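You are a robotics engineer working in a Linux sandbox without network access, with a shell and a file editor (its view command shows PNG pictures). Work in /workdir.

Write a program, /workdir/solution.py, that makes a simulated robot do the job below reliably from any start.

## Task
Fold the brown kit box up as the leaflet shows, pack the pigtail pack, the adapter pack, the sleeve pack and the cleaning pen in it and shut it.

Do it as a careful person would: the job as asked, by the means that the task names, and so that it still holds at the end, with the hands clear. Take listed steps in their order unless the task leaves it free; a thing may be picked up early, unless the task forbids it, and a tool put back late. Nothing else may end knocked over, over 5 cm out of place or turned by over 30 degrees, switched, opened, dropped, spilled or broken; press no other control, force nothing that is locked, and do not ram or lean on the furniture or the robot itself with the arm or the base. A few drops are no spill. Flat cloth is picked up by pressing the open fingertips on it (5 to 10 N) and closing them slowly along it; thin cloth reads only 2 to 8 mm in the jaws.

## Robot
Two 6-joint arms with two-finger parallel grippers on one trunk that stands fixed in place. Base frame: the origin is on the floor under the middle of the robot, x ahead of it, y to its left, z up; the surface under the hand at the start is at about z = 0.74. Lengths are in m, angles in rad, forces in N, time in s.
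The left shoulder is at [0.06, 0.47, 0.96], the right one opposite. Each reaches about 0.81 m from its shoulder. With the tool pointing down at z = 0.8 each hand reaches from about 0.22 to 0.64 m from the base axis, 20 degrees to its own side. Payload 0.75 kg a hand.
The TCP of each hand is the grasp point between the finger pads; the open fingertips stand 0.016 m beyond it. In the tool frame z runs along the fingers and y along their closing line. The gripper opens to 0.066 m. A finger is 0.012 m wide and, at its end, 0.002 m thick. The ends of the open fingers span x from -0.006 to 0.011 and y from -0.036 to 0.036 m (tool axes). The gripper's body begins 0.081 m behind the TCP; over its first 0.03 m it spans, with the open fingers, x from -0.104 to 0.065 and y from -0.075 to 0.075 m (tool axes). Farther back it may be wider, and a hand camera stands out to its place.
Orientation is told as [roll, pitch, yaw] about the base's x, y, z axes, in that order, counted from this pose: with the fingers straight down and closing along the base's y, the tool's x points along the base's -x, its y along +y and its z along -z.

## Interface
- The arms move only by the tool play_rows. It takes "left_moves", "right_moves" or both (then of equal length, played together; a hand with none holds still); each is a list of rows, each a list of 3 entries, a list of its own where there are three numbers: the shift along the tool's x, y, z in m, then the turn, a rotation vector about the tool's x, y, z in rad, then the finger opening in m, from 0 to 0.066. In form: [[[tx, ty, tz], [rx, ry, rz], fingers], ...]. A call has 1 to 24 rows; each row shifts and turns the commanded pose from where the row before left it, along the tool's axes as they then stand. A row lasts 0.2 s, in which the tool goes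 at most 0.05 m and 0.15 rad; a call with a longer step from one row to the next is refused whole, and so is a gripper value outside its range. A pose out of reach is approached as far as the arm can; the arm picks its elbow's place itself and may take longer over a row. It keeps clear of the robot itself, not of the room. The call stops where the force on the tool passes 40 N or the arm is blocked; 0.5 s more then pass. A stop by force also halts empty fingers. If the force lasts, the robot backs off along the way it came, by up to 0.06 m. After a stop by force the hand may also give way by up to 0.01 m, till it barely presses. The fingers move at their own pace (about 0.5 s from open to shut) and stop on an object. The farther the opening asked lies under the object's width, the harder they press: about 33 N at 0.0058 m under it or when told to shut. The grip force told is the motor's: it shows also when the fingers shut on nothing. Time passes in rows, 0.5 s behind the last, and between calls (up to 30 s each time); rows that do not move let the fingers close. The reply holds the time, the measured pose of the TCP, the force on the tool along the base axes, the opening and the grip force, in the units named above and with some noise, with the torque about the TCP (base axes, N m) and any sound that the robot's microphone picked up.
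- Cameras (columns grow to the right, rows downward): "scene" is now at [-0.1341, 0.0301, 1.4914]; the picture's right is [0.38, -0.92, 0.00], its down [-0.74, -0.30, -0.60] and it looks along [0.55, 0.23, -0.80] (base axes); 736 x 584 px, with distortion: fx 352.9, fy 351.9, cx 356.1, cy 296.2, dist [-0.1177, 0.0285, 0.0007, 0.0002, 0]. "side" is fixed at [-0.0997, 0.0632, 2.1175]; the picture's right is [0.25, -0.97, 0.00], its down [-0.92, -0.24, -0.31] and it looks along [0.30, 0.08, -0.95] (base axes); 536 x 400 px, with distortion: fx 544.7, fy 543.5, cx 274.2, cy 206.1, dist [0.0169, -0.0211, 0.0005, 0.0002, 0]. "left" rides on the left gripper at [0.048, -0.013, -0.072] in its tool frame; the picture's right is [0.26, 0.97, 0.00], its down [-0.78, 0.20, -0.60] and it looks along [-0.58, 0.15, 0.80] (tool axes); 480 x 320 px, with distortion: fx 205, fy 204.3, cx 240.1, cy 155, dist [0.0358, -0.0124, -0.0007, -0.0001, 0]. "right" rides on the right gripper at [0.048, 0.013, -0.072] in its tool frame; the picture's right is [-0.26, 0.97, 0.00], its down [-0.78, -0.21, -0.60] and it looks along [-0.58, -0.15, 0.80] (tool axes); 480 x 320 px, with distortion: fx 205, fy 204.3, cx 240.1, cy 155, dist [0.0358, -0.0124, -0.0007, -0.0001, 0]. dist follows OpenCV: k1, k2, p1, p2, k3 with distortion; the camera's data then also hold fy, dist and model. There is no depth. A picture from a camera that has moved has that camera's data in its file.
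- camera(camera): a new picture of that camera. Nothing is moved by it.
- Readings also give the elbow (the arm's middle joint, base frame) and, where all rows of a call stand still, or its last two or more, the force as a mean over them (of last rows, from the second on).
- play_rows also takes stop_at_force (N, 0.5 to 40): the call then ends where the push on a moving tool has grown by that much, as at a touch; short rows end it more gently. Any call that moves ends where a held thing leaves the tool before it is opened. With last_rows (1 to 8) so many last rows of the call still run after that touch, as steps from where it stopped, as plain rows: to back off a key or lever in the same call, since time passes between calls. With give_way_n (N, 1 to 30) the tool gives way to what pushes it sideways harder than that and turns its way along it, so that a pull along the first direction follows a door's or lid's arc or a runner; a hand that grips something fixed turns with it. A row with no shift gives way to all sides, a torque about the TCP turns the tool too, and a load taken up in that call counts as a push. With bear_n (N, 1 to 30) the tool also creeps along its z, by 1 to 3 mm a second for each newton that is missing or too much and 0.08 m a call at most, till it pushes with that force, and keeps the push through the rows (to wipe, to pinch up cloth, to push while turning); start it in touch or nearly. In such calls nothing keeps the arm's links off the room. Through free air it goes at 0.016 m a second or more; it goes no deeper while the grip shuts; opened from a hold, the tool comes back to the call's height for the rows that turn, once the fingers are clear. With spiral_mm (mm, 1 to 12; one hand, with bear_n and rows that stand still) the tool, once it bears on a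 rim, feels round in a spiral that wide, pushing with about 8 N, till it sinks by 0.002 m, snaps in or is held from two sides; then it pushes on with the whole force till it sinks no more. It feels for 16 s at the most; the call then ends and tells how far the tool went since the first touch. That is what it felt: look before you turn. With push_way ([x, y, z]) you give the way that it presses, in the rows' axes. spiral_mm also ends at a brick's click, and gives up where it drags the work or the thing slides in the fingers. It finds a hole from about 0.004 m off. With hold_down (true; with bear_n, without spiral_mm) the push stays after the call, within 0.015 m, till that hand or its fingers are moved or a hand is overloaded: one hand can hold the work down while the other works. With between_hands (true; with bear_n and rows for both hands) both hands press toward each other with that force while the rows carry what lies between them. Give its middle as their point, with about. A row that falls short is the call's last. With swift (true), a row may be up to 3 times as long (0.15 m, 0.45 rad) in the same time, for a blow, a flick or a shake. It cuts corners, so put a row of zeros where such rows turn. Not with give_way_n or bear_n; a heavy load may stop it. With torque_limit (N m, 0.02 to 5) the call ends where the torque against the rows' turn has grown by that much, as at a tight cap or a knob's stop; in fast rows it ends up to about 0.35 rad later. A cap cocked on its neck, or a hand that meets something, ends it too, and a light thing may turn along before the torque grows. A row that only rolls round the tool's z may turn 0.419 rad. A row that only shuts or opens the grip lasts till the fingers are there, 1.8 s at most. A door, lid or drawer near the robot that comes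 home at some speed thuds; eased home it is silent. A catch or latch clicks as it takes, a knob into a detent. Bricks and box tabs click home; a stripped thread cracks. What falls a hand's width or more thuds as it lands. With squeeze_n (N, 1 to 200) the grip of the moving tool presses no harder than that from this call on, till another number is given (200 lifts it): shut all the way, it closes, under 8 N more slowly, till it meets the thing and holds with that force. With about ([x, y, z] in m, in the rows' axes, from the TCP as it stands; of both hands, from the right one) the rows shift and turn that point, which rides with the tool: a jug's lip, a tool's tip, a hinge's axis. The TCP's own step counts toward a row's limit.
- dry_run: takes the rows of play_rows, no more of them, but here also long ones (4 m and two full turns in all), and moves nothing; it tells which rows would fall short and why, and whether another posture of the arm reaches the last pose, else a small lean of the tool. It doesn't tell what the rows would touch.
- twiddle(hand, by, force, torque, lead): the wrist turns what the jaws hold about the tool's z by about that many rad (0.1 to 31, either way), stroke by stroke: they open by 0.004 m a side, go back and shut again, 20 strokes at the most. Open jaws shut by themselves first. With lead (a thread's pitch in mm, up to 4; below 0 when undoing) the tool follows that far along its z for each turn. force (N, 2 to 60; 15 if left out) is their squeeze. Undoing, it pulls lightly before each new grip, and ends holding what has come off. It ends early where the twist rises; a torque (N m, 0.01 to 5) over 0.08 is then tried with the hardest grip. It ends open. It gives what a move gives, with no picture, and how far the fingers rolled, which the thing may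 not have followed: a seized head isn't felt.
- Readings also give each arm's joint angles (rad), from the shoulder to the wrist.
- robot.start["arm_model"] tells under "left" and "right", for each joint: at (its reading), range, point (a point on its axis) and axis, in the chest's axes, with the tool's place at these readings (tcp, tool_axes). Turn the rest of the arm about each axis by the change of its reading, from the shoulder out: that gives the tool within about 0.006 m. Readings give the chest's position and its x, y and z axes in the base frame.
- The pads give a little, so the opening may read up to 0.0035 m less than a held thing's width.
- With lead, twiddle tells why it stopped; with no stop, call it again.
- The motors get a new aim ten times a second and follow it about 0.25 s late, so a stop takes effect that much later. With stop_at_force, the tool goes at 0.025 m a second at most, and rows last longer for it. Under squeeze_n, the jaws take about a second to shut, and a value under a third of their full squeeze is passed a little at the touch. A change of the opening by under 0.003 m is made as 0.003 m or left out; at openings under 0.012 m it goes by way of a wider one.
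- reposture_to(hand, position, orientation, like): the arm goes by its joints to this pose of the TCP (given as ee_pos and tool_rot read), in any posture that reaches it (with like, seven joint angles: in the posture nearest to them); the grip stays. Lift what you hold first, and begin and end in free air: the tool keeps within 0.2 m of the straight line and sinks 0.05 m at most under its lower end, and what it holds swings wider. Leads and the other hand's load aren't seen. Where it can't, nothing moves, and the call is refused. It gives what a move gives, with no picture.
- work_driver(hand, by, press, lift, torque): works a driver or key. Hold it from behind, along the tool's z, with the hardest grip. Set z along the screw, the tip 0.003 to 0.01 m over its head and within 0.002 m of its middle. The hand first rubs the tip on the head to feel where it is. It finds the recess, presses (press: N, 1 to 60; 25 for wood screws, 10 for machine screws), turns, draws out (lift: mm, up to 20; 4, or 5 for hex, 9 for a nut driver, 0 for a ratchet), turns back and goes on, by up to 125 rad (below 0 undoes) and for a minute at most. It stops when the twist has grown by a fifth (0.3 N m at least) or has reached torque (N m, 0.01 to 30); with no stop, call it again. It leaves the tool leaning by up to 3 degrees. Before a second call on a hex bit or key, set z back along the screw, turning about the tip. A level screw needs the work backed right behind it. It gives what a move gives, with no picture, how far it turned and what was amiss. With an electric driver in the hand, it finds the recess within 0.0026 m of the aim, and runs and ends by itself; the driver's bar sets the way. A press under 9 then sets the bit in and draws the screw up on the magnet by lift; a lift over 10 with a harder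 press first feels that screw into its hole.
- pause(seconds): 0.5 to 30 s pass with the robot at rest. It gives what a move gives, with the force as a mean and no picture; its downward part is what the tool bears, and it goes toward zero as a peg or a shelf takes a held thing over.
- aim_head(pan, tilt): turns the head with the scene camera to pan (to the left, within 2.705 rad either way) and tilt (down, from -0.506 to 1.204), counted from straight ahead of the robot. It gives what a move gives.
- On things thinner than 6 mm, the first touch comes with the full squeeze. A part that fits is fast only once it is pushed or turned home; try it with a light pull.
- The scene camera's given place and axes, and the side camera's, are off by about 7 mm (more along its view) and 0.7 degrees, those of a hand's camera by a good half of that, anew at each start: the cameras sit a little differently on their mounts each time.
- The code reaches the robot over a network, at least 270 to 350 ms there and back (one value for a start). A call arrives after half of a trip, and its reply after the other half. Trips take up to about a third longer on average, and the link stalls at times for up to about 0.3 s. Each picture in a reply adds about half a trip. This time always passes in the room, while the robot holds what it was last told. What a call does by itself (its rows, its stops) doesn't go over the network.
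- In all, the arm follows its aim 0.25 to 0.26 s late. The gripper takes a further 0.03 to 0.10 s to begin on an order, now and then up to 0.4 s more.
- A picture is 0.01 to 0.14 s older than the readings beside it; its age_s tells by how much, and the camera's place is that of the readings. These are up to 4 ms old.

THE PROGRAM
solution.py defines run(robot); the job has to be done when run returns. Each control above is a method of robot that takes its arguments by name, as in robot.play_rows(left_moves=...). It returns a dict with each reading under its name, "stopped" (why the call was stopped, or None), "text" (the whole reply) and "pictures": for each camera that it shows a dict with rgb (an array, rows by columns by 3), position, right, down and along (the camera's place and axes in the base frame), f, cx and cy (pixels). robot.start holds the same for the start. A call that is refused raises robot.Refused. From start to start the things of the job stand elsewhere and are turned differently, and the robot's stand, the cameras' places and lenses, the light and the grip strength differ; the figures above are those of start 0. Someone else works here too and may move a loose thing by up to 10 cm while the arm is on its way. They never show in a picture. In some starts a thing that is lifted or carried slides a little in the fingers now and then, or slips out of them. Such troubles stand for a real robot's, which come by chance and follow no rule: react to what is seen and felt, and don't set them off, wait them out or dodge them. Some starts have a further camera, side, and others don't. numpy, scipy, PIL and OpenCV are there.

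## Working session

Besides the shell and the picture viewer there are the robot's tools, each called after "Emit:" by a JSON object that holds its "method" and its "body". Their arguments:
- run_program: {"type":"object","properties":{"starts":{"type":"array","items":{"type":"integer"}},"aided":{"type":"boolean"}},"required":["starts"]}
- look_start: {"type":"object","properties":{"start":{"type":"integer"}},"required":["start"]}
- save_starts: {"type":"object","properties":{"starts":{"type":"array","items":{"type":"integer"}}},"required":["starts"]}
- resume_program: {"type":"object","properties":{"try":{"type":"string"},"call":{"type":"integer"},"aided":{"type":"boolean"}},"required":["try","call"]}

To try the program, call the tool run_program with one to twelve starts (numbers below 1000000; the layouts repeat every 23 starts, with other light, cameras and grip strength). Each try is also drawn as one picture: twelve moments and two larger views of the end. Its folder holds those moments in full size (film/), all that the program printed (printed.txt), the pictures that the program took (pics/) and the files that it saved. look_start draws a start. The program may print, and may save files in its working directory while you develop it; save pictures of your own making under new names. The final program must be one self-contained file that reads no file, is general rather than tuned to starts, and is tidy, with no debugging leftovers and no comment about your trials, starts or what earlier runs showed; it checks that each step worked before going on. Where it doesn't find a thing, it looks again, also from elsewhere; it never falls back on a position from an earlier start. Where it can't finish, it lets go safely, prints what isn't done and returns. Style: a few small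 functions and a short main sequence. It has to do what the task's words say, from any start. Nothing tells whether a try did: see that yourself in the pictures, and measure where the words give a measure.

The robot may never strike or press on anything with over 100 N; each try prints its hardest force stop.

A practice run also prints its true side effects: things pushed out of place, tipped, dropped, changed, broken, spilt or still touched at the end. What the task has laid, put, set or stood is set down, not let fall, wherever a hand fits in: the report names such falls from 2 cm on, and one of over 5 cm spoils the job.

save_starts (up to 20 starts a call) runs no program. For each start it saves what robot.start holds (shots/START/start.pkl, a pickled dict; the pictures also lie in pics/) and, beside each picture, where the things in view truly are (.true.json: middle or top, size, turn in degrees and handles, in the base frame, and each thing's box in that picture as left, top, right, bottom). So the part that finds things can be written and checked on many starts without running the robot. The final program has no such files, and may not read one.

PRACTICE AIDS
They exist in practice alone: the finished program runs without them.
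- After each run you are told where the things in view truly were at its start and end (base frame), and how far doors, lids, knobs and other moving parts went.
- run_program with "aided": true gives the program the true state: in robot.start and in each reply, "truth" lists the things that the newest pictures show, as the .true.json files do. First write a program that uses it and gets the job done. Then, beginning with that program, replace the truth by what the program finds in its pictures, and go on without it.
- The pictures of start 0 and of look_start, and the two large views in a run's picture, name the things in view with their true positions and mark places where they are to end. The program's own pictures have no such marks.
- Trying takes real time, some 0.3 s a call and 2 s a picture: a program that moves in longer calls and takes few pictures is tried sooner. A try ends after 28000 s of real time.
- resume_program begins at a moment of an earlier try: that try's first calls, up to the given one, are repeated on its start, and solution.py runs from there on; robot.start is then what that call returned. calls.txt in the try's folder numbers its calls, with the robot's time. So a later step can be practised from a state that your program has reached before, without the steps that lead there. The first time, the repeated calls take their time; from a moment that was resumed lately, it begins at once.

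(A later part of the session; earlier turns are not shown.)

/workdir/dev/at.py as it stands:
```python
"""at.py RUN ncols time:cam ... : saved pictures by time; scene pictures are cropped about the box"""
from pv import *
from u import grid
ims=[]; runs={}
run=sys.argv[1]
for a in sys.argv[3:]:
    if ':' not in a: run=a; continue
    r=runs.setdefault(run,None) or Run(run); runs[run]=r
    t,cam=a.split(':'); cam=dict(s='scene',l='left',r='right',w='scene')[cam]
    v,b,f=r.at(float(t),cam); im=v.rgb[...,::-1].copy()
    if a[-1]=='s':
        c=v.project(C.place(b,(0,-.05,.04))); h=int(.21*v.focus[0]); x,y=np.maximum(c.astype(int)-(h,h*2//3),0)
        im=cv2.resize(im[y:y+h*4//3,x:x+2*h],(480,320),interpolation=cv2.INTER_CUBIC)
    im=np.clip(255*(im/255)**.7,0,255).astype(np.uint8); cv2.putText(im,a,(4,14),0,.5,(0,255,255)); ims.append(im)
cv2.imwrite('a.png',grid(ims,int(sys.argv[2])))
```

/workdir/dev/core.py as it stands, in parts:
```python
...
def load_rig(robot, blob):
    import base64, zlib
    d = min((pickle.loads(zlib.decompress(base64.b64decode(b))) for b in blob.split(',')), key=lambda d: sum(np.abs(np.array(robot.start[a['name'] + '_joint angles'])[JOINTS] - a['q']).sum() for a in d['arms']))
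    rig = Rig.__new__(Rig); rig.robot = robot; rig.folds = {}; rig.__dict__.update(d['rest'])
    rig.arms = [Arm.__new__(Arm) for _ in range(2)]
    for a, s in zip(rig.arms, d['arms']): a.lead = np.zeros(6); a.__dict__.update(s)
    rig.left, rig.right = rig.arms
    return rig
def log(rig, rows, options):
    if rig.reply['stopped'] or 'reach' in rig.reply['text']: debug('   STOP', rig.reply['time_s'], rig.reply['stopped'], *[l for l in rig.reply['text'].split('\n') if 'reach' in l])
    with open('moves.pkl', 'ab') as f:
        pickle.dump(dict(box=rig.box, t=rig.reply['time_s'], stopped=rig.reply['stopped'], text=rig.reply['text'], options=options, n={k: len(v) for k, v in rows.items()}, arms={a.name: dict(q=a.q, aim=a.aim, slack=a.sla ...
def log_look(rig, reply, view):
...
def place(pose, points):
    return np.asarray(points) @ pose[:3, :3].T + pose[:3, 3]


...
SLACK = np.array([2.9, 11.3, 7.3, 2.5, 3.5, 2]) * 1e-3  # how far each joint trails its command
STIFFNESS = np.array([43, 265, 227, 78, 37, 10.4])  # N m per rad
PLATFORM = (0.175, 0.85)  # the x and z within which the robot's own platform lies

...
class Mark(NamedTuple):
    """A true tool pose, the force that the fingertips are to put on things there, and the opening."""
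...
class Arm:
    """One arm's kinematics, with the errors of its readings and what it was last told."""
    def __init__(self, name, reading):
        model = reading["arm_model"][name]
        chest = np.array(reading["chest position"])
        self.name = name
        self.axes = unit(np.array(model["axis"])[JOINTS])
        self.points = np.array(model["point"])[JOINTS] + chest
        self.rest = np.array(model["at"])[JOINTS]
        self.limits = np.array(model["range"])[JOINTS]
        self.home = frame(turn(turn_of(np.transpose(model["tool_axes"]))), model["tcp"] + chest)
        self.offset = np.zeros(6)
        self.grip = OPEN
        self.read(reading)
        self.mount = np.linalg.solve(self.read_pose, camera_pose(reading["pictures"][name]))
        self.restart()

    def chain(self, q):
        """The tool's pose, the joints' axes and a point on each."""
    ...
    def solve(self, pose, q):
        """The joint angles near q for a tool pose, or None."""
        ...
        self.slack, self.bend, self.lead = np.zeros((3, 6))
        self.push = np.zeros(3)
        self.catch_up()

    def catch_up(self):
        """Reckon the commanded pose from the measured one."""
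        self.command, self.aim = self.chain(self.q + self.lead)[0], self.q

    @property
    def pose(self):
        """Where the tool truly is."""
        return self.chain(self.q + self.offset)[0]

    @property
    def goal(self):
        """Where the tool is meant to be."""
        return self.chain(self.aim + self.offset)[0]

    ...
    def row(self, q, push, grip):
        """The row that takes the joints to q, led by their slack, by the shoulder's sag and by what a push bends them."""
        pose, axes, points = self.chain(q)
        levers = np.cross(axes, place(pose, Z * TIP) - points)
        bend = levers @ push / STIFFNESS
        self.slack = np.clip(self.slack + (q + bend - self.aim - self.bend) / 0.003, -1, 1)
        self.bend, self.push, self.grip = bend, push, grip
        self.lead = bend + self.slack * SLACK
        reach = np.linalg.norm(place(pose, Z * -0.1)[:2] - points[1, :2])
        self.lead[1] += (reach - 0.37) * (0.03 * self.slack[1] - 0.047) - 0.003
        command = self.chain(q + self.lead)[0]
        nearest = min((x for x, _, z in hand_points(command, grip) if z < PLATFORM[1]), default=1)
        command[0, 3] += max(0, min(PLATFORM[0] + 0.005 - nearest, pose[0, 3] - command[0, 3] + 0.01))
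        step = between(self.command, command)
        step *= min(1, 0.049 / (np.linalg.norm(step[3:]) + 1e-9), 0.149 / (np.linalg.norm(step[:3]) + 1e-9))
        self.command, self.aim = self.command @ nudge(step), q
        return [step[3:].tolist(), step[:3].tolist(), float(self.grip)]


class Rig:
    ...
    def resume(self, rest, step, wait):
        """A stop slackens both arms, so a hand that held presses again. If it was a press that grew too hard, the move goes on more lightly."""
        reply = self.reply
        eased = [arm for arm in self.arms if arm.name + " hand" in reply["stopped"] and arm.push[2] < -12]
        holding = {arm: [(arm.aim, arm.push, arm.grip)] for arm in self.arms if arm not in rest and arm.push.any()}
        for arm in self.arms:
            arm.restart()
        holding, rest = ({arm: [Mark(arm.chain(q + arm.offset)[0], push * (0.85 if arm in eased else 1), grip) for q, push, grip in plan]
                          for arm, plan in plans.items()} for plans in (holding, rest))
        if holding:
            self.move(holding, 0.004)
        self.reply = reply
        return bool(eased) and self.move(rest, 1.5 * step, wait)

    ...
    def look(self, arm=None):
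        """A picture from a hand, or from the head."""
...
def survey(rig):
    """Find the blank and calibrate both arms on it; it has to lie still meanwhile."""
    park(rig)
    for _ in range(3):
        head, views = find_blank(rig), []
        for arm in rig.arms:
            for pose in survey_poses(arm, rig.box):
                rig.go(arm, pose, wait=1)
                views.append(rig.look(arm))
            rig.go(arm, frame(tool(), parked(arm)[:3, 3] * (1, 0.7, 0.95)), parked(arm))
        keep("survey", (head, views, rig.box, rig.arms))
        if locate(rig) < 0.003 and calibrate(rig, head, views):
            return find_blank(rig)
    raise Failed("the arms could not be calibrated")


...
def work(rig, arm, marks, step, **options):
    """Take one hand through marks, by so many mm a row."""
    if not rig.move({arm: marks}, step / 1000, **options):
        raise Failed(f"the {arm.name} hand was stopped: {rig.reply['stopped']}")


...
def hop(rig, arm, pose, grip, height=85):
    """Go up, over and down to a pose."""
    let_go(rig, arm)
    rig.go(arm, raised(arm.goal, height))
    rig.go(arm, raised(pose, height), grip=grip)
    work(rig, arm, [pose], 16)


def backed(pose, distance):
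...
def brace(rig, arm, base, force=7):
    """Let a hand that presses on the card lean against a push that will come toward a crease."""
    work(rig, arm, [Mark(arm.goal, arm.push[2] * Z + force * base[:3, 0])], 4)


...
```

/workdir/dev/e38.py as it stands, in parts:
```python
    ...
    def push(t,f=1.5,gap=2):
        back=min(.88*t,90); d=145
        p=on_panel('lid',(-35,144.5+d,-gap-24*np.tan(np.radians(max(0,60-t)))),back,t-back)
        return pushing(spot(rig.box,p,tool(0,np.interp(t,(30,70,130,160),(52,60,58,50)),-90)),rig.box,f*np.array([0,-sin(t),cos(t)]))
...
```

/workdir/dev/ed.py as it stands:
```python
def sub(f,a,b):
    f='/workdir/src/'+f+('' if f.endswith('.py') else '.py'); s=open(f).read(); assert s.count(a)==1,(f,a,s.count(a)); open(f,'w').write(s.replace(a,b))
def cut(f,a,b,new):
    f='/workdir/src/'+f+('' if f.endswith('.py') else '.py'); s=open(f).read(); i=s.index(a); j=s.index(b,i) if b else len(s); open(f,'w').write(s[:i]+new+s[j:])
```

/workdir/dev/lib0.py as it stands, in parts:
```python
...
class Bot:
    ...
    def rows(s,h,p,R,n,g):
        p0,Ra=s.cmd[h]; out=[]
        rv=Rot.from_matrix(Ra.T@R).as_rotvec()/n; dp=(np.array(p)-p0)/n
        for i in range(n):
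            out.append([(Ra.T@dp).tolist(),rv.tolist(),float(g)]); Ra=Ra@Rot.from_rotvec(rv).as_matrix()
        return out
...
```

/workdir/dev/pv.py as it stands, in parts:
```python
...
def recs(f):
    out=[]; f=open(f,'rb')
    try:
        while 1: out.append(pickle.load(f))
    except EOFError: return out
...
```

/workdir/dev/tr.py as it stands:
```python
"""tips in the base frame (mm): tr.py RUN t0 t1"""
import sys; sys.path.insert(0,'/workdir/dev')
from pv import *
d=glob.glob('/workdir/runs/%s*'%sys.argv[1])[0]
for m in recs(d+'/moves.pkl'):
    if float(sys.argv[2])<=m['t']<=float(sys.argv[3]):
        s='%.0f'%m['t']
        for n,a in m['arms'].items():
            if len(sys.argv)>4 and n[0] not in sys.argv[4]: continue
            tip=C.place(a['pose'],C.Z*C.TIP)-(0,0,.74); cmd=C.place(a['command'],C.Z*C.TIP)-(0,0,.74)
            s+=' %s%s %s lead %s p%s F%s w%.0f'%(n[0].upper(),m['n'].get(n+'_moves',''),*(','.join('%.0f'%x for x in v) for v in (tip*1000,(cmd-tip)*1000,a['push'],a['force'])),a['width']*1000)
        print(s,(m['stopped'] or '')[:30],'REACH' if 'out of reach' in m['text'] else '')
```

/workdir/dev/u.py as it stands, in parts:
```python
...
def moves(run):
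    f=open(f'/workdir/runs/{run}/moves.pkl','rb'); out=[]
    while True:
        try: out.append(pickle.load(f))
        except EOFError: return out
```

```bash
cd /workdir && python3 dev/tr.py 111_start84 515 530 r; python3 dev/tr.py 111_start75 518 529 r; python3 dev/tr.py 111_start77 0 2000 r | grep -B2 "p.*,-9 F" | head -3; grep -h " raised\|pinned" runs/11[01]*/log.txt | grep -v FAILED | sed -E 's/\[0\.[^]]*\]//; s/(LFe|RFe|Ls|Rs|IW)=[-0-9]+ ?//g' | cut -c5-90 | paste - - ; cd dev; python3 at.py 111_start75 3 525:r 528:r 528:s
```

```text
516 R1 261,-362,326 lead -1,-12,-0 p0,0,0 F1,1,-1 w0  
520 R13 347,11,91 lead 1,-7,-9 p0,0,0 F-5,-8,0 w56  
521 R5 347,11,21 lead -2,-10,-14 p0,0,0 F0,-2,3 w56  
524 R11 329,50,15 lead -2,-1,7 p0,9,-3 F0,1,-4 w56  
528 R12 333,70,56 lead -3,-7,-9 p0,7,0 F-6,-13,0 w56  
518 R6 338,15,13 lead -13,6,-8 p0,0,0 F-3,-6,4 w0  
525 R20 335,119,64 lead -24,10,-9 p0,4,0 F-4,-11,5 w34  
528 R6 339,113,59 lead -20,-9,-40 p0,2,-9 F-1,-2,15 w13  
442 R6 346,10,20 lead -9,-3,-8 p0,0,0 F-6,-9,16 w0  
449 R20 339,111,60 lead -18,8,4 p0,4,0 F-4,-12,5 w35  
452 R6 340,108,54 lead -10,-16,-27 p0,2,-9 F1,2,15 w15  
 raised  WT=48 FW=88 [-18 -92  44] [-19 -73  73] F [ -4 -12   5] w34.7 	 pinned gf 6.1  WT=54 FW=91 [-18 -89  47] [-18 -81  60] F [ 0  2 14] w14.9 
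 raised  WT=48 FW=90 [-18 -90  45] [-18 -72  74] F [ -3 -12   3] w34.3 	 pinned gf 5.9  WT=57 [-13 -94  45] [-13 -85  58] F [-2 -3 15] w15.4 
 raised  WT=47 FW=90 [-18 -91  44] [-18 -72  73] F [ -4 -12   3] w34.4 	 pinned gf 6.8  WT=58 [-17 -91  46] [-17 -83  59] F [-1 -2 14] w15.5 
 raised  WT=48 FW=90 [-20 -92  43] [-20 -74  71] F [ -4 -13   4] w34.0 	 pinned gf 6.4  WT=55 FW=92 [-20 -90  45] [-20 -82  58] F [ 0  0 15] w15.1 
 raised  WT=39 FW=87 [-23 -91  46] [-23 -73  75] F [ -3 -12   4] w34.2 	 pinned gf 7.1  WT=48 [-22 -90  49] [-22 -82  62] F [ 0  1 15] w15.2 
 raised  WT=45 FW=94 [-20 -90  49] [-20 -72  78] F [ -4 -11   5] w34.2 	 pinned gf 0.0  [-16 -90  53] [-16 -83  64] F [-1 -2 15] w13.3 
 raised  WT=46 FW=93 [-21 -90  49] [-22 -72  78] F [ -4 -12   4] w34.2 	 pinned gf 0.0  [-16 -90  53] [-16 -84  62] F [-1 -4 16] w10.5 
 raised  WT=45 FW=94 [-21 -90  49] [-22 -72  78] F [ -3 -11   4] w34.5 	 pinned gf 0.0  [-17 -90  53] [-17 -83  64] F [ 1  0 15] w13.3 
 raised  WT=45 FW=93 [-22 -90  49] [-22 -72  79] F [ -3 -10   3] w34.7 	 pinned gf 0.1  [-16 -91  53] [-16 -84  64] F [ 0  0 16] w13.3 
 raised  WT=49 FW=86 [-17 -94  45] [-17 -76  74] F [ -3 -12   5] w34.6 	 pinned gf 6.1  WT=57 FW=90 [-16 -91  47] [-16 -83  60] F [ 1  2 15] w15.1 
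 raised  WT=44 FW=93 [-21 -89  45] [-21 -71  75] F [ -5 -12   3] w34.8 	 pinned gf 6.5  WT=53 [-21 -89  46] [-21 -81  59] F [-1  0 14] w15.5 
 raised  WT=45 FW=92 [-21 -90  46] [-22 -72  76] F [ -4 -12   5] w34.7 	 pinned gf 6.4  WT=52 [-19 -89  47] [-19 -80  60] F [ 2  4 12] w15.3 
 raised  WT=48 FW=88 [-21 -91  45] [-21 -73  75] F [ -4 -13   4] w34.6 	 pinned gf 5.9  WT=56 [-20 -89  48] [-20 -81  61] F [ 1  1 14] w14.8 
 raised  WT=50 FW=83 [-10 -94  55] [-10 -77  84] F [ -1 -11   7] w34.1 	 pinned gf 5.0  WT=61 [-15 -94  48] [-15 -87  60] F [ 0  0 14] w14.3 
 raised  WT=46 FW=92 [-20 -90  43] [-20 -72  72] F [ -4 -14   4] w34.4 	 pinned gf 4.3  WT=54 [-15 -92  44] [-15 -84  56] F [ 2  2 11] w14.7 
 raised  WT=50 FW=89 [-25 -91  42] [-25 -73  72] F [ -3 -13   4] w34.4 	 pinned gf 6.3  WT=57 [-19 -91  43] [-19 -83  56] F [ 0 -2 15] w14.9 
 raised  WT=48 FW=89 [-23 -93  45] [-23 -74  74] F [ -3 -11   3] w34.9 	 pinned gf 5.1  WT=55 FW=92 [-22 -90  47] [-23 -82  60] F [ 0  1 12] w14.8 
```

View /workdir/dev/a.png

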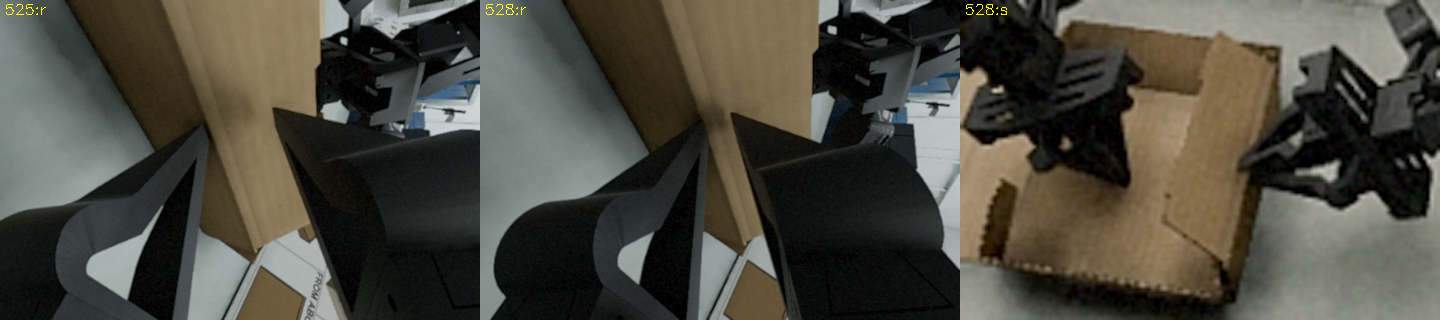

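```bash
cd /workdir && cat > dev/t7.py <<'E'
"""free-air error of resting arms, when it changes"""
import sys; sys.path.insert(0,'/workdir/dev')
from pv import *
for run in sys.argv[1:]:
  for d in sorted(glob.glob('/workdir/runs/%s*'%run)):
    M=recs(d+'/moves.pkl'); f=[f for f in glob.glob(d+'/*.pkl') if not f.endswith(('moves.pkl','looks.pkl','survey.pkl'))][0]
    A={}
    for s in pickle.load(open(f,'rb'))['arms']: a=C.Arm.__new__(C.Arm); a.__dict__.update(s); A[a.name]=a
    out=[]; last={n:np.zeros(3) for n in A}
    for k,m in enumerate(M):
        if m['stopped']: out.append('%.0f:STOP%s'%(m['t'],'R' if 'right' in m['stopped'] else 'L'))
        if 'out of reach' in m['text']: out.append('%.0f:REACH'%m['t'])
        for n,a in m['arms'].items():
            if n+'_moves' in m['n'] or a['push'].any() or a['pose'][2,3]<1.0: continue
            e=1000*(A[n].chain(a['q'])[0][:3,3]-A[n].chain(a['aim'])[0][:3,3])
            if np.linalg.norm(e-last[n])>5: out.append('%.0f:%s(%d,%d,%d)'%(m['t'],n[0],*e)); last[n]=e
    print(d[-2:],' '.join(out))
E
python3 dev/t7.py 110 111
```

```text
54 81:STOPR 84:STOPR
55 325:l(1,0,-5) 518:l(3,0,0) 892:l(1,-1,-6) 926:STOPR 954:l(1,1,-1) 1069:r(-4,-2,1)
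57 126:l(-1,3,-3) 227:l(-1,0,0) 390:l(-3,3,-2)
58 339:r(4,-1,1) 727:r(0,-1,0) 796:r(2,0,3) 952:l(5,3,0) 1008:l(0,-2,0) 1078:l(3,1,0)
60 806:l(0,2,4) 856:l(-1,0,0)
62 255:l(-2,0,-4) 346:STOPR
69 22:r(-2,-4,0) 62:r(1,0,-1) 311:l(-2,2,-4) 388:l(-2,0,0) 467:l(-3,2,-3) 502:STOPL 521:STOPL 563:r(-4,-3,-3) 667:l(-1,0,0) 726:STOPR 875:r(-7,0,-8)
75 586:r(-1,-5,-1)
76 384:l(-3,2,-2) 529:r(-1,0,-4)
77 615:STOPR 668:STOPR 694:STOPR
79 25:r(-3,-3,-2) 958:r(0,0,-2) 1005:STOPR
82 1070:REACH 1071:REACH 1123:STOPL 1312:r(-2,-3,-1)
84 240:STOPL 242:STOPL 246:STOPR 269:STOPL 491:l(-1,3,-3) 708:r(-4,-2,-1) 749:r(0,0,0)
85 
86 1277:l(2,2,3)
87 26:r(-3,-3,-1) 538:STOPR 554:r(0,-2,1) 843:r(-4,-3,-1) 1000:l(-1,1,-5) 1238:STOPL 1246:l(-3,0,1) 1286:REACH 1301:l(0,2,-1) 1337:REACH 1338:REACH
89 603:REACH 613:r(1,-2,-5) 778:r(1,-1,0) 1084:REACH 1196:REACH 1198:REACH 1207:l(0,0,-6) 1246:REACH 1256:l(-1,2,-1) 1291:REACH 1292:REACH 1301:l(0,0,-7) 1338:REACH 1348:l(1,1,-2)
91 502:STOPR 992:l(-4,1,-2)
```

```bash
cd /workdir && cat > dev/t8.py <<'E'
import sys; sys.path.insert(0,'/workdir/dev')
from pv import *
np.set_printoptions(precision=0,suppress=True)
for spec in sys.argv[1:]:
    run,n,t0,t1=spec.split(':'); n={'r':'right','l':'left'}[n]; d=glob.glob('/workdir/runs/%s*'%run)[0]
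    M=recs(d+'/moves.pkl'); s=[s for s in pickle.load(open(d+'/place.pkl','rb'))['arms'] if s['name']==n][0]; A=C.Arm.__new__(C.Arm); A.__dict__.update(s)
    print(run,'offset',A.offset*1000)
    for m in M:
        if float(t0)<=m['t']<=float(t1) and n+'_moves' in m['n']:
            a=m['arms'][n]; qc=A.solve(a['command'],a['aim']); tip=lambda q:C.place(A.chain(q)[0],C.Z*C.TIP)*1000
            print('%.0f'%m['t'],'q-aim',(a['q']-a['aim'])*1000,'cmd-q',(qc-a['q'])*1000,'slack',a['slack'].round(),'tip err',tip(a['q'])-tip(a['aim']),'F',a['force'],np.degrees(a['q']))
E
python3 dev/t8.py 111_start84:r:519:525 111_start75:r:435:442 111_start85:r:370:377 111_start75:r:517:529 111_start77:r:441:453
```

```text
111_start84 offset [-18.  -5.   3.  68. -38. -20.]
520 q-aim [  5. -17.  13.  -2.  -1.   4.] cmd-q [ -2.  22. -21.   4.   4.  -2.] slack [ 1.  1. -1.  1.  1.  1.] tip err [-3. -0.  6.] F [-5. -8.  0.] [59. 45. 61. -1. 71. 61.]
521 q-aim [  4. -18.  11.  -1.   8.   1.] cmd-q [ -1.  23.  -3.   4. -12.  -3.] slack [ 1.  1.  1.  1. -1. -1.] tip err [-3. -1.  7.] F [ 0. -2.  3.] [59. 51. 63. -1. 63. 61.]
524 q-aim [ 55. -12. -17.   8. -33.   1.] cmd-q [  5. -17.   1.   5. -18.   1.] slack [ 1. -1. -1.  1. -1.  1.] tip err [-21.  30.  12.] F [ 0.  1. -4.] [63. 55. 58. -1. 61. 61.]
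111_start75 offset [-11. -18.  18.  81. -23.  38.]
436 q-aim [ 4. -5.  1.  4.  6. -1.] cmd-q [-1. 10. -8. -1. -2.  3.] slack [ 1.  1. -1.  1.  1.  1.] tip err [-3.  1.  2.] F [ -7. -10.   0.] [58. 48. 58. -2. 72. 56.]
438 q-aim [ 2.  3. -9.  0.  6.  5.] cmd-q [  0.   2.  16.   2. -10.  -7.] slack [ 1.  1.  1.  1. -1. -1.] tip err [-1.  2.  1.] F [0. 0. 2.] [58. 54. 60. -2. 63. 56.]
441 q-aim [ 10.  -3.  -5.  -3. -22.   2.] cmd-q [ 54. -27. -10.  17. -27.   0.] slack [ 1. -1. -1.  1. -1.  1.] tip err [-1.  9.  4.] F [ -0. -12.  -3.] [59. 57. 57. -2. 62. 56.]
111_start85 offset [  5.   7. -12. -35.  29. -36.]
371 q-aim [-0.  5.  2. -8.  4. -1.] cmd-q [  3.   1. -10.  11.  -1.   3.] slack [ 1.  1. -1.  1.  1.  1.] tip err [ 0. -3. -4.] F [-6. -9.  0.] [57. 45. 63.  4. 67. 58.]
372 q-aim [-1.  5. -1. -9.  4. -3.] cmd-q [ 3.  0.  8. 11. -7.  1.] slack [ 1.  1.  1.  1. -1. -1.] tip err [ 1. -2. -3.] F [2. 0. 2.] [57. 51. 65.  5. 58. 57.]
376 q-aim [ 22.   4. -18. -14. -20.   5.] cmd-q [ 44. -33.   3.  28. -25.  -3.] slack [ 1. -1. -1.  1. -1.  1.] tip err [-4. 13.  3.] F [  0. -10.  -2.] [59. 54. 61.  4. 57. 58.]
111_start75 offset [-11. -18.  18.  81. -23.  38.]
518 q-aim [-3. -2. -0.  2. -3.  5.] cmd-q [ 0.  8. -7.  1.  6. -7.] slack [-1.  1. -1.  1.  1. -1.] tip err [ 2. -1.  1.] F [-3. -6.  4.] [ 50.  44. 102. 102.  30. -47.]
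525 q-aim [10. -7. -0. -6. -2.  4.] cmd-q [ 18.   9. -13.   7.   4.  -2.] slack [ 1.  1. -1. -1. -1.  1.] tip err [-5.  3.  4.] F [ -4. -11.   5.] [ 57.  49.  83.  97.  28. -34.]
528 q-aim [  7. -10.  -2.   1.  -9.  12.] cmd-q [  2.  35.  22.  -6. -15. -14.] slack [-1.  1.  1.  1. -1. -1.] tip err [-1.  3.  6.] F [-1. -2. 15.] [ 57.  49.  84. 100.  28. -36.]
111_start77 offset [  5.   9. -19.  11. -17. -19.]
442 q-aim [-11. -12.  -9. -29.   2.  41.] cmd-q [  8.  19.   2.  31.   2. -43.] slack [-1.  1. -1.  1.  1. -1.] tip err [ 7. -0.  8.] F [-6. -9. 16.] [ 48.  42. 103. 102.  31. -41.]
449 q-aim [  2.  -4.   1. -28.  -2.  17.] cmd-q [ 28.   7. -14.  28.   6. -15.] slack [ 1.  1. -1. -1. -1.  1.] tip err [-2. -1. -0.] F [ -4. -12.   5.] [ 55.  47.  86.  99.  29. -30.]
452 q-aim [  7.  -1.  -9. -18. -14.  17.] cmd-q [  2.  26.  28.  13. -12. -19.] slack [-1.  1.  1.  1. -1. -1.] tip err [-1.  3.  1.] F [ 1.  2. 15.] [ 55.  48.  86. 102.  29. -32.]
```

```bash
cd /workdir && cat > dev/t9.py <<'E'
import sys; sys.path.insert(0,'/workdir/dev')
from pv import *
D={}
for d in sorted(glob.glob('/workdir/runs/11[01]_*')):
    if d[-2:] in ('54','62'): continue
    M=recs(d+'/moves.pkl')
    for s in pickle.load(open(d+'/place.pkl','rb'))['arms']:
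        A=C.Arm.__new__(C.Arm); A.__dict__.update(s); n=A.name; rows=[]
        for p,m in zip(M,M[1:]):
            a=m['arms'][n]; b=p['arms'][n]
            if n+'_moves' not in m['n'] or a['push'].any() or m['stopped'] or 'out of reach' in m['text'] or m['n'][n+'_moves']==24: continue
            pose,axes,pts=A.chain(a['aim']); tip=C.place(A.chain(a['aim']+A.offset)[0],C.Z*C.TIP)
            if tip[2]<.75 or (tip[2]<.82 and (b['push'].any() or b['pose'][2,3]<.83)): continue
            moved=np.abs(a['aim']-b['aim'])>.02
            reach=np.linalg.norm(C.place(pose,C.Z*-.1)[:2]-pts[1,:2])
            J=np.cross(axes,C.place(pose,C.Z*C.TIP)-pts)
            rows.append(dict(t=m['t'],e=a['aim']-a['q'],s=a['slack'],moved=moved,reach=reach,J=J,z=tip[2],step=np.abs(a['aim']-b['aim'])/m['n'][n+'_moves'],q=a['q']))
        D[d[-2:],n[0]]=rows
pickle.dump(D,open('/workdir/dev/free.pkl','wb'))
for (run,n),R in D.items():
    e=np.array([r['e'] for r in R])*1000; s=np.array([r['s'] for r in R]); mv=np.array([r['moved'] for r in R])
    o=[]
    for j in range(5):
        o.append('%4.0f/%-4.0f±%.0f'%(*[np.mean(e[mv[:,j]&(s[:,j]*k>.9),j]) for k in (1,-1)],np.mean([np.std(e[mv[:,j]&(s[:,j]*k>.9),j]) for k in (1,-1)])))
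    if n=='r' or run in ('55','82','89','84'): print(run,n,*o)
E
python3 dev/t9.py
```

```text
55 l    3/5   ±7   -6/-4  ±7    6/2   ±11  -10/-12 ±8    4/-4  ±8
55 r   -0/2   ±4   -1/-2  ±7    5/2   ±10   12/7   ±10   -5/-7  ±6
57 r   -1/5   ±5   -3/-2  ±6    3/3   ±9    3/-2  ±10    0/-3  ±7
58 r   -0/6   ±4   -2/-4  ±7   13/15  ±11   16/7   ±11  -12/-12 ±9
60 r   -3/-2  ±5   -5/-3  ±5    2/4   ±9   13/8   ±11   -3/-5  ±8
69 r   -6/4   ±8    3/7   ±8   -8/-11 ±15  -11/-7  ±20   13/5   ±13
75 r   -2/7   ±6    4/8   ±4   -1/-4  ±7    2/-9  ±9    1/-5  ±5
76 r   -1/-1  ±3   -4/1   ±6   -3/4   ±11   12/6   ±7    1/0   ±6
77 r   -1/2   ±4    0/-1  ±5    3/-4  ±7   11/5   ±11    0/-4  ±6
79 r    1/9   ±6    1/3   ±4   -0/-5  ±6   -3/-10 ±8    5/-1  ±6
82 l    1/1   ±5   -2/0   ±5    1/-1  ±9   -3/0   ±10    3/-2  ±6
82 r   -4/2   ±4    2/4   ±6    3/2   ±11    7/1   ±14   -2/-6  ±7
84 l    5/4   ±7    0/4   ±7   -3/-9  ±6   -8/-3  ±11    6/-1  ±5
84 r   -3/8   ±6    9/9   ±7   -4/-3  ±10    5/-3  ±8    0/-4  ±5
85 r   -1/-5  ±5   -8/-7  ±6    4/11  ±11   17/14  ±9   -5/-3  ±8
86 r   -3/5   ±4    0/1   ±5    0/-1  ±9    2/-3  ±9    2/-4  ±6
87 r   -4/4   ±6    6/5   ±7   -5/-8  ±11    3/-1  ±9    0/-0  ±6
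89 l    5/7   ±8   -1/-0  ±8   -1/-5  ±7  -13/-11 ±9    2/-3  ±7
89 r    1/10  ±8   -2/-0  ±5    2/-6  ±8    1/-8  ±21    4/-3  ±9
91 r   -1/5   ±4    3/3   ±5   -1/-7  ±7    4/1   ±8    1/-3  ±6
```

```bash
cd /workdir && sed -i "s/q=a\['q'\]))/q=a['q'],axes=axes,pts=pts,n=sum(bool(x['stopped']) or 'out of reach' in x['text'] for x in M if x['t']<m['t'])))/" dev/t9.py && python3 dev/t9.py >/dev/null && cat > dev/t10.py <<'E'
import pickle,numpy as np
np.set_printoptions(precision=0,suppress=True,linewidth=200)
D=pickle.load(open('/workdir/dev/free.pkl','rb'))
def feats(r,model):
    Jf=np.c_[r['axes'],np.cross(r['pts']-(.35,0,.85),r['axes'])].T  # twist about (.35,0,.85)
    F=[]
    if 'b' in model: F.append(np.eye(6))
    if 'E' in model: F.append(np.linalg.inv(Jf))
    if 'w' in model: F.append(np.diag(r['s']))
    return np.hstack(F) if F else np.zeros((6,1))
W=1/np.array([4,4,6,8,6,8.])
for model in ('','b','E','bw','Ew','bEw'):
    err=[];je=[]
    for key,R in D.items():
        R=[r for r in R if r['n']==0]
        if len(R)<25: continue
        A=np.vstack([feats(r,model)*W[:,None] for r in R]); y=np.concatenate([r['e']*W for r in R])
        x=np.linalg.solve(A.T@A+1e-3*np.eye(A.shape[1]),A.T@y)
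        for r in R:
            res=r['e']-feats(r,model)@x; je.append(res)
            if r['z']<.86: err.append(res@r['J'])
        if model=='E' and key[1]=='r': print('   ',key,x*1000)
    print(model or '-', 'tip rms',np.sqrt(np.mean(np.square(err),0)*1e6).round(1).tolist(),'p99',np.percentile(np.abs(err)*1e3,99,axis=0),'joints',(np.std(je,0)*1000).round(1).tolist())
E
python3 dev/t10.py
```

```text
- tip rms [2.3, 1.9, 2.0] p99 [9. 5. 5.] joints [7.0, 6.7, 10.3, 10.9, 8.4, 10.8]
b tip rms [2.2, 1.9, 1.5] p99 [8. 5. 4.] joints [6.5, 5.8, 8.7, 8.4, 7.2, 9.4]
    ('55', 'r') [ 2.  6. -1. -2. -1. -1.]
    ('57', 'r') [-5.  3.  2. -2. -1. -1.]
    ('58', 'r') [-0.  3. -2. -3. -1. -3.]
    ('60', 'r') [ 1.  5.  2. -2. -1. -0.]
    ('69', 'r') [-7.  4. -2. -1. -1. -2.]
    ('75', 'r') [-11.   3.   2.  -1.  -1.  -5.]
    ('76', 'r') [-1.  7.  2. -2. -0. -1.]
    ('77', 'r') [ 5.  8. -3. -3.  1. -1.]
    ('79', 'r') [-12.  -2.   2.  -1.  -2.  -3.]
    ('82', 'r') [-6.  6. -0. -1. -2. -4.]
    ('84', 'r') [-9.  3. -0. -1. -1. -4.]
    ('85', 'r') [ 5.  5.  3. -3.  0.  1.]
    ('86', 'r') [-6.  3.  0. -1. -1. -2.]
    ('87', 'r') [-6.  5. -1. -1. -1. -4.]
    ('89', 'r') [-4.  7. -2. -2. -1. -2.]
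    ('91', 'r') [-5.  4.  2. -2. -1. -2.]
E tip rms [2.3, 1.8, 2.0] p99 [7. 6. 5.] joints [5.3, 5.0, 7.3, 6.6, 5.8, 7.9]
bw tip rms [2.1, 1.9, 1.7] p99 [9. 5. 5.] joints [6.1, 5.6, 8.6, 8.1, 6.6, 9.3]
Ew tip rms [2.1, 1.8, 1.9] p99 [7. 5. 5.] joints [5.0, 4.9, 7.3, 6.3, 5.5, 7.7]
bEw tip rms [1.7, 1.4, 1.4] p99 [8. 4. 4.] joints [4.9, 4.8, 7.1, 5.4, 5.3, 7.3]
```

```bash
cd /workdir && cat > dev/t11.py <<'E'
import pickle,numpy as np
np.set_printoptions(precision=1,suppress=True,linewidth=200)
D=pickle.load(open('/workdir/dev/free.pkl','rb'))
for mode in ('joint','tip'):
  for g in (0,.2,.4,.6,.8,1):
    err=[];je=[]
    for key,R in D.items():
        b=np.zeros(6); c=np.zeros(3)
        for r in R:
            res=r['e']-b if mode=='joint' else r['e']; t=res@r['J']-c
            if r['z']<.82: err.append(t); je.append(res)
            if mode=='joint': b+=g*res
            else: c+=g*t
    print(mode,g,len(err),'rms',np.sqrt(np.mean(np.square(err),0))*1e3,'p99',np.percentile(np.abs(err)*1e3,99,axis=0),'max',np.abs(err).max(0)*1e3,np.std(je,0)*1000)
E
python3 dev/t11.py
```

```text
joint 0 775 rms [2.8 2.1 2.2] p99 [10.   6.2  6.7] max [12.6  8.6 12.8] [ 7.2  6.4  8.7 14.1  7.6 14.1]
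joint 0.2 775 rms [2.7 2.1 1.6] p99 [8.9 5.6 4.9] max [11.8  9.3 11.6] [ 6.7  5.4  6.7 10.4  6.  11.8]
joint 0.4 775 rms [2.6 2.1 1.7] p99 [8.9 5.6 5.1] max [12.3  9.  11. ] [ 6.9  5.4  6.9  9.5  6.1 11.5]
joint 0.6 775 rms [2.5 1.9 1.7] p99 [9.  5.2 5. ] max [11.9  7.2 10.5] [ 6.8  5.5  7.1  9.   6.2 11.4]
joint 0.8 775 rms [2.3 1.7 1.7] p99 [9.4 5.3 4.9] max [11.6  7.3 10.1] [ 6.6  5.5  7.4  8.8  6.4 11.3]
joint 1 775 rms [2.4 1.6 1.7] p99 [9.8 5.4 4.8] max [12.3  7.6  9.7] [ 6.5  5.7  8.   8.9  6.9 11.5]
tip 0 775 rms [2.8 2.1 2.2] p99 [10.   6.2  6.7] max [12.6  8.6 12.8] [ 7.2  6.4  8.7 14.1  7.6 14.1]
tip 0.2 775 rms [2.3 1.7 1.6] p99 [9.5 4.6 4.6] max [13.2  8.6 11.5] [ 7.2  6.4  8.7 14.1  7.6 14.1]
tip 0.4 775 rms [2.3 1.6 1.6] p99 [9.4 4.4 4.7] max [13.5  7.6 10.9] [ 7.2  6.4  8.7 14.1  7.6 14.1]
tip 0.6 775 rms [2.3 1.6 1.6] p99 [9.3 4.9 4.6] max [13.4  6.4 10.3] [ 7.2  6.4  8.7 14.1  7.6 14.1]
tip 0.8 775 rms [2.3 1.5 1.7] p99 [9.5 5.1 4.7] max [13.1  7.   9.8] [ 7.2  6.4  8.7 14.1  7.6 14.1]
tip 1 775 rms [2.3 1.5 1.7] p99 [9.7 5.3 4.7] max [12.6  7.2  9.6] [ 7.2  6.4  8.7 14.1  7.6 14.1]
```

```bash
cd /workdir/dev && python3 - <<'E'
from ed import *
sub('20_arm','''        self.offset = np.zeros(6)
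''','''        self.offset, self.bias = np.zeros((2, 6))
''')
sub('20_arm','''    @property
    def pose(self):''','''    def learn(self):
        """At rest in free air, what the joints fall short by tells how much more to lead them."""
        self.bias = self.bias + 0.3 * np.clip(self.aim - self.q, -0.025, 0.025)

    @property
    def pose(self):''')
sub('20_arm','''        self.slack = np.clip(self.slack + (q + bend - self.aim - self.bend) / 0.003, -1, 1)
        self.bend, self.push, self.grip = bend, push, grip
        self.lead = bend + self.slack * SLACK
''','''        self.slack = np.clip(self.slack + (q - self.aim + (bend - self.bend) * (push[2] > -FIRM)) / 0.003, -1, 1)
        self.bend, self.push, self.grip = bend, push, grip
        self.lead = bend + self.slack * SLACK + self.bias
''')
sub('20_arm','''PLATFORM = ''','''FIRM = 12  # beyond this downward push, in N, a change of the push takes up no more slack
PLATFORM = ''')
sub('20_arm','arm.push[2] < -12]','arm.push[2] < -FIRM]')
sub('59_moves','''    work(rig, arm, [pose], 16)
''','''    work(rig, arm, [pose], 16)
    arm.learn()
''')
sub('50_survey','''                views.append(rig.look(arm))
''','''                views.append(rig.look(arm))
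                arm.learn()
''')
sub('59_moves','''    work(rig, arm, [Mark(arm.goal, arm.push[2] * Z + force * base[:3, 0])], 4)
''','''    work(rig, arm, [Mark(arm.goal, arm.push[2] * Z + force * base[:3, 0])], 4, wait=1)
    work(rig, arm, [Mark(arm.goal, arm.push + np.clip(0.7 * (arm.force[2] - 24), -4, 6) * Z)], 4)
''')
sub('05_debug','a.lead = np.zeros(6);','a.lead = np.zeros(6); a.bias = np.zeros(6);')
sub('05_debug','dict(q=a.q, aim=a.aim,','dict(q=a.q, bias=a.bias, aim=a.aim,')
E
cd ..; dev/l 111_start87 | sed -n '/== fold_flap/,$p' | grep -v "seated\|lifted\| set \|upright\|folded" | cut -c1-150 | head -34; cd dev; python3 at.py 111_start87 4 1116:s 1130:s 1145:s 1165:s >/dev/null
```

```text
===== fold_flap
 929 flap [0.355 -0.108 -1] Fl=59 [-129  444  322] [-103  493  321] F [ 1  0 -2] w55.8 
===== far_wing
 996 far wing [0.366 -0.113 0] Rw=97 [-126  451  318] [-98 500 318] F [ 5 -2  2] w55.8 
===== near_wing
1072 near wing [0.378 -0.108 -1] Lw=98 [-155  440  319] [-128  490  319] F [ 1 -2 -2] w56.1 
===== lift_lid
1097 pinched [0.375 -0.100 0] [-88 248  18] F [-1  0  3] w2.5 
located [ 0.375 -0.105] 0.5 {'back wall': 16} [(190, 2255)] [0.376 -0.101 0]
1118 behind [0.376 -0.101 0] [-12 386  15] F [-4  1  3] w0.0 
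===== shut
1141 147 [0.375 -0.106 1] Lid=56 [-40 -28 132] F [-5  8  3] w0.0 
located [ 0.385 -0.104] 2.5 {'lid': 73, 'flap': 59} [(138, 814)] [0.375 -0.101 2] Lid=69
1150 158 [0.375 -0.101 2] [-52 -39 105] F [-5  9  3] w0.0 
1156 on flap [0.375 -0.101 2] [ 22 -98 101] [ 22 -47 109] F [0 0 4] w51.8 
1165 backed [0.375 -0.102 2] BW=90 [ 50 104  40] [-10 104  39] F [-6  6  3] w59.8 
1175 in [0.376 -0.099 3] Fl=84 BW=86 RBe=89 LBe=89 Lid=79 [ 27 -79  75] [ 27 -52  96] F [-3 -4  7] w33.8 
1185 home [0.377 -0.099 3] Fl=3 Lid=91 [ 23 -91  59] [ 23 -55  59] F [ 3  1 17] w36.6 
1198 shut [0.377 -0.102 2] Fl=24 Lid=59 [-121  444  319] [-89 495 319] F [ 3 -3  2] w59.8 
located [ 0.381 -0.1  ] 2.1 {'back wall': 88, 'lid': 54, 'flap': 44} [(164, 1234), (278, 1552), (199, 1529), (43, 731)] [0.377 -0.102 2]
FAILED shut the box the lid does not stay shut 
   STOP 1238.3 stopped in row 4 (left hand): the force on the tool passed its limit at 40 N (the readings are from after the stop); the commanded pose
FAILED shut the box the left hand was stopped: stopped in row 4 (left hand): the force on the tool passed its limit at 40 N (the readings are from aft
  File "solution.py", line 980, in work
    raise Failed(f"the {arm.name} hand was stopped: {rig.reply['stopped']}")
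<run_path>.Failed: the left hand was stopped: stopped in row 4 (left hand): the force on the tool passed its limit at 40 N (the readings are from afte
located [ 0.36  -0.086] 12.9 {} [(38, 539)] [0.381 -0.101 4] WT=94 IW=85
located [ 0.382 -0.064] 25.3 {} [(66, 725)] [0.381 -0.101 4] LBe=93
located [ 0.373 -0.074] 50.1 {} [(54, 780)] [0.381 -0.101 4] RBe=95
   STOP 1286.2 None left hand out of reach, approached as far as the arm can: row 3 (row 3: the arm would meet the robot's body; short by 0.005 m and 
FAILED shut the box the left hand was stopped: None solution.py", line 1707, in shut
    hop(rig, rig.left, rig.box @ BEHIND, 0, 140)
    ~~~^^^^^^^^^^^^^^^^^^^^^^^^^^^^^^^^^^^^^^^^^
  File "solution.py", line 999, in hop
```

```bash
cd /workdir && for d in runs/11[01]_start*; do grep -q "== shut" $d/log.txt || continue; echo "${d: -2} $(sed -n '/== shut/,/ shut \[/p' $d/log.txt | grep "'lid': .*'flap': [0-9]*} \[([0-9]*, [0-9]*)\]\| on flap\| in \[\| home" | sed -E "s/located \[ ?([-0-9.]+) +([-0-9.]+) *\] ([-0-9.]+) \{'lid': ([0-9]+), 'flap': ([0-9]+)\} \[[^]]*\]/\1 \2 \3 L\4 F\5 true/; s/^ *[0-9]+ (on flap|in|home) \[[^]]*\]/\1/; s/(RBe|LBe|WT|IW|Ls|Rs|Lw|Rw)=[0-9]+ //g; s/ +/ /g" | tr '\n' '|')"; done; cd dev;  python3 at.py 111_start87 3 1156:r 1175:r 1175:s
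```

```text
55 0.381 -0.106 -0.4 L68 F65 true [0.372 -0.106 -1] Lid=67|on flap [ 25 -98 106] [ 25 -47 113] F [1 1 4] w52.1 |in Fl=94 Lid=79 [ 26 -82 68] [ 26 -54 88] F [ 0 -1 -4] w34.7 |home Fl=88 Lid=92 [ 24 -95 53] [ 24 -59 53] F [1 0 3] w36.0 |
57 0.383 -0.102 0.9 L71 F58 true [0.374 -0.103 0] Lid=68|on flap [ 25 -95 100] [ 25 -44 108] F [1 0 3] w51.8 |in Fl=93 BW=87 Lid=82 [ 27 -80 62] [ 27 -53 83] F [ 1 -1 -5] w34.3 |home Fl=87 Lid=92 [ 26 -92 55] [ 26 -55 55] F [ 3 2 15] w36.6 |
58 0.375 -0.114 2.2 L69 F67 true [0.369 -0.118 1] Lid=66|on flap [ 27 -95 107] [ 27 -43 115] F [1 0 2] w52.5 |in Fl=95 Lid=78 [ 31 -81 69] [ 31 -54 89] F [ 3 -1 -2] w33.6 |home Fl=88 Lid=92 [ 25 -94 53] [ 25 -57 53] F [ 0 -1 5] w37.0 |
60 0.379 -0.106 1.7 L70 F63 true [0.369 -0.109 1] Lid=68|on flap [ 24 -96 101] [ 24 -44 108] F [2 0 4] w52.4 |in Fl=94 Lid=81 [ 26 -82 62] [ 27 -55 82] F [ 1 -2 -4] w33.4 |home Fl=87 Lid=93 [ 25 -93 53] [ 25 -57 53] F [ 5 2 10] w36.2 |
69 0.394 -0.101 1.3 L78 F51 true [0.375 -0.097 2] Lid=70|on flap [ 18 -92 100] [ 18 -40 108] F [1 1 2] w52.0 |in Fl=92 BW=87 Lid=83 [ 23 -78 61] [ 23 -51 82] F [ 1 -2 -4] w33.6 |home Fl=88 Lid=92 [ 20 -87 55] [ 20 -50 55] F [ 2 1 15] w37.0 |
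77 0.382 -0.108 -1.2 L73 F60 true [0.373 -0.117 -3] Lid=70|on flap [ 25 -96 101] [ 24 -44 109] F [1 1 4] w52.6 |in Fl=92 BW=87 Lid=83 [ 27 -80 62] [ 27 -54 81] F [-1 -2 -4] w32.8 |home Fl=87 Lid=92 [ 26 -92 54] [ 26 -56 54] F [ 3 1 12] w36.0 |
79 0.392 -0.102 0.4 L73 F60 true [0.389 -0.104 -1] Lid=70|on flap [ 24 -94 100] [ 24 -42 108] F [1 0 2] w52.5 |in Fl=92 BW=87 Lid=81 [ 27 -79 65] [ 27 -52 86] F [1 0 0] w34.3 |home Fl=86 Lid=92 [ 26 -90 54] [ 26 -54 55] F [ 5 4 12] w36.2 |
82 0.382 -0.107 3.3 L72 F60 true [0.375 -0.111 3] Lid=69|on flap [ 23 -96 105] [ 23 -45 112] F [1 1 4] w51.9 |in Fl=92 BW=87 Lid=82 [ 25 -79 67] [ 25 -52 87] F [ 1 0 -3] w33.7 |home Fl=87 Lid=93 [ 21 -94 53] [ 21 -58 53] F [3 2 5] w35.9 |
86 0.392 -0.104 -0.8 L72 F58 true [0.372 -0.108 -2] Lid=67|on flap [ 23 -97 100] [ 23 -45 107] F [1 1 3] w51.9 |in Fl=92 BW=87 Lid=82 [ 26 -80 63] [ 26 -52 84] F [ 0 -1 -5] w34.8 |home Fl=87 Lid=92 [ 24 -91 53] [ 24 -55 53] F [1 1 9] w35.7 |
87 0.385 -0.104 2.5 L73 F59 true [0.375 -0.101 2] Lid=69|on flap [ 22 -98 101] [ 22 -47 109] F [0 0 4] w51.8 |in Fl=84 BW=86 Lid=79 [ 27 -79 75] [ 27 -52 96] F [-3 -4 7] w33.8 |home Fl=3 Lid=91 [ 23 -91 59] [ 23 -55 59] F [ 3 1 17] w36.6 |
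91 0.39 -0.106 3.4 L75 F56 true [0.377 -0.104 3] Lid=69|on flap [ 24 -98 103] [ 23 -46 110] F [1 1 3] w52.5 |in Fl=92 BW=87 Lid=82 [ 24 -80 67] [ 24 -54 86] F [ 0 -1 -3] w31.6 |home Fl=85 Lid=94 [ 20 -96 50] [ 20 -58 50] F [1 0 5] w37.7 |
```

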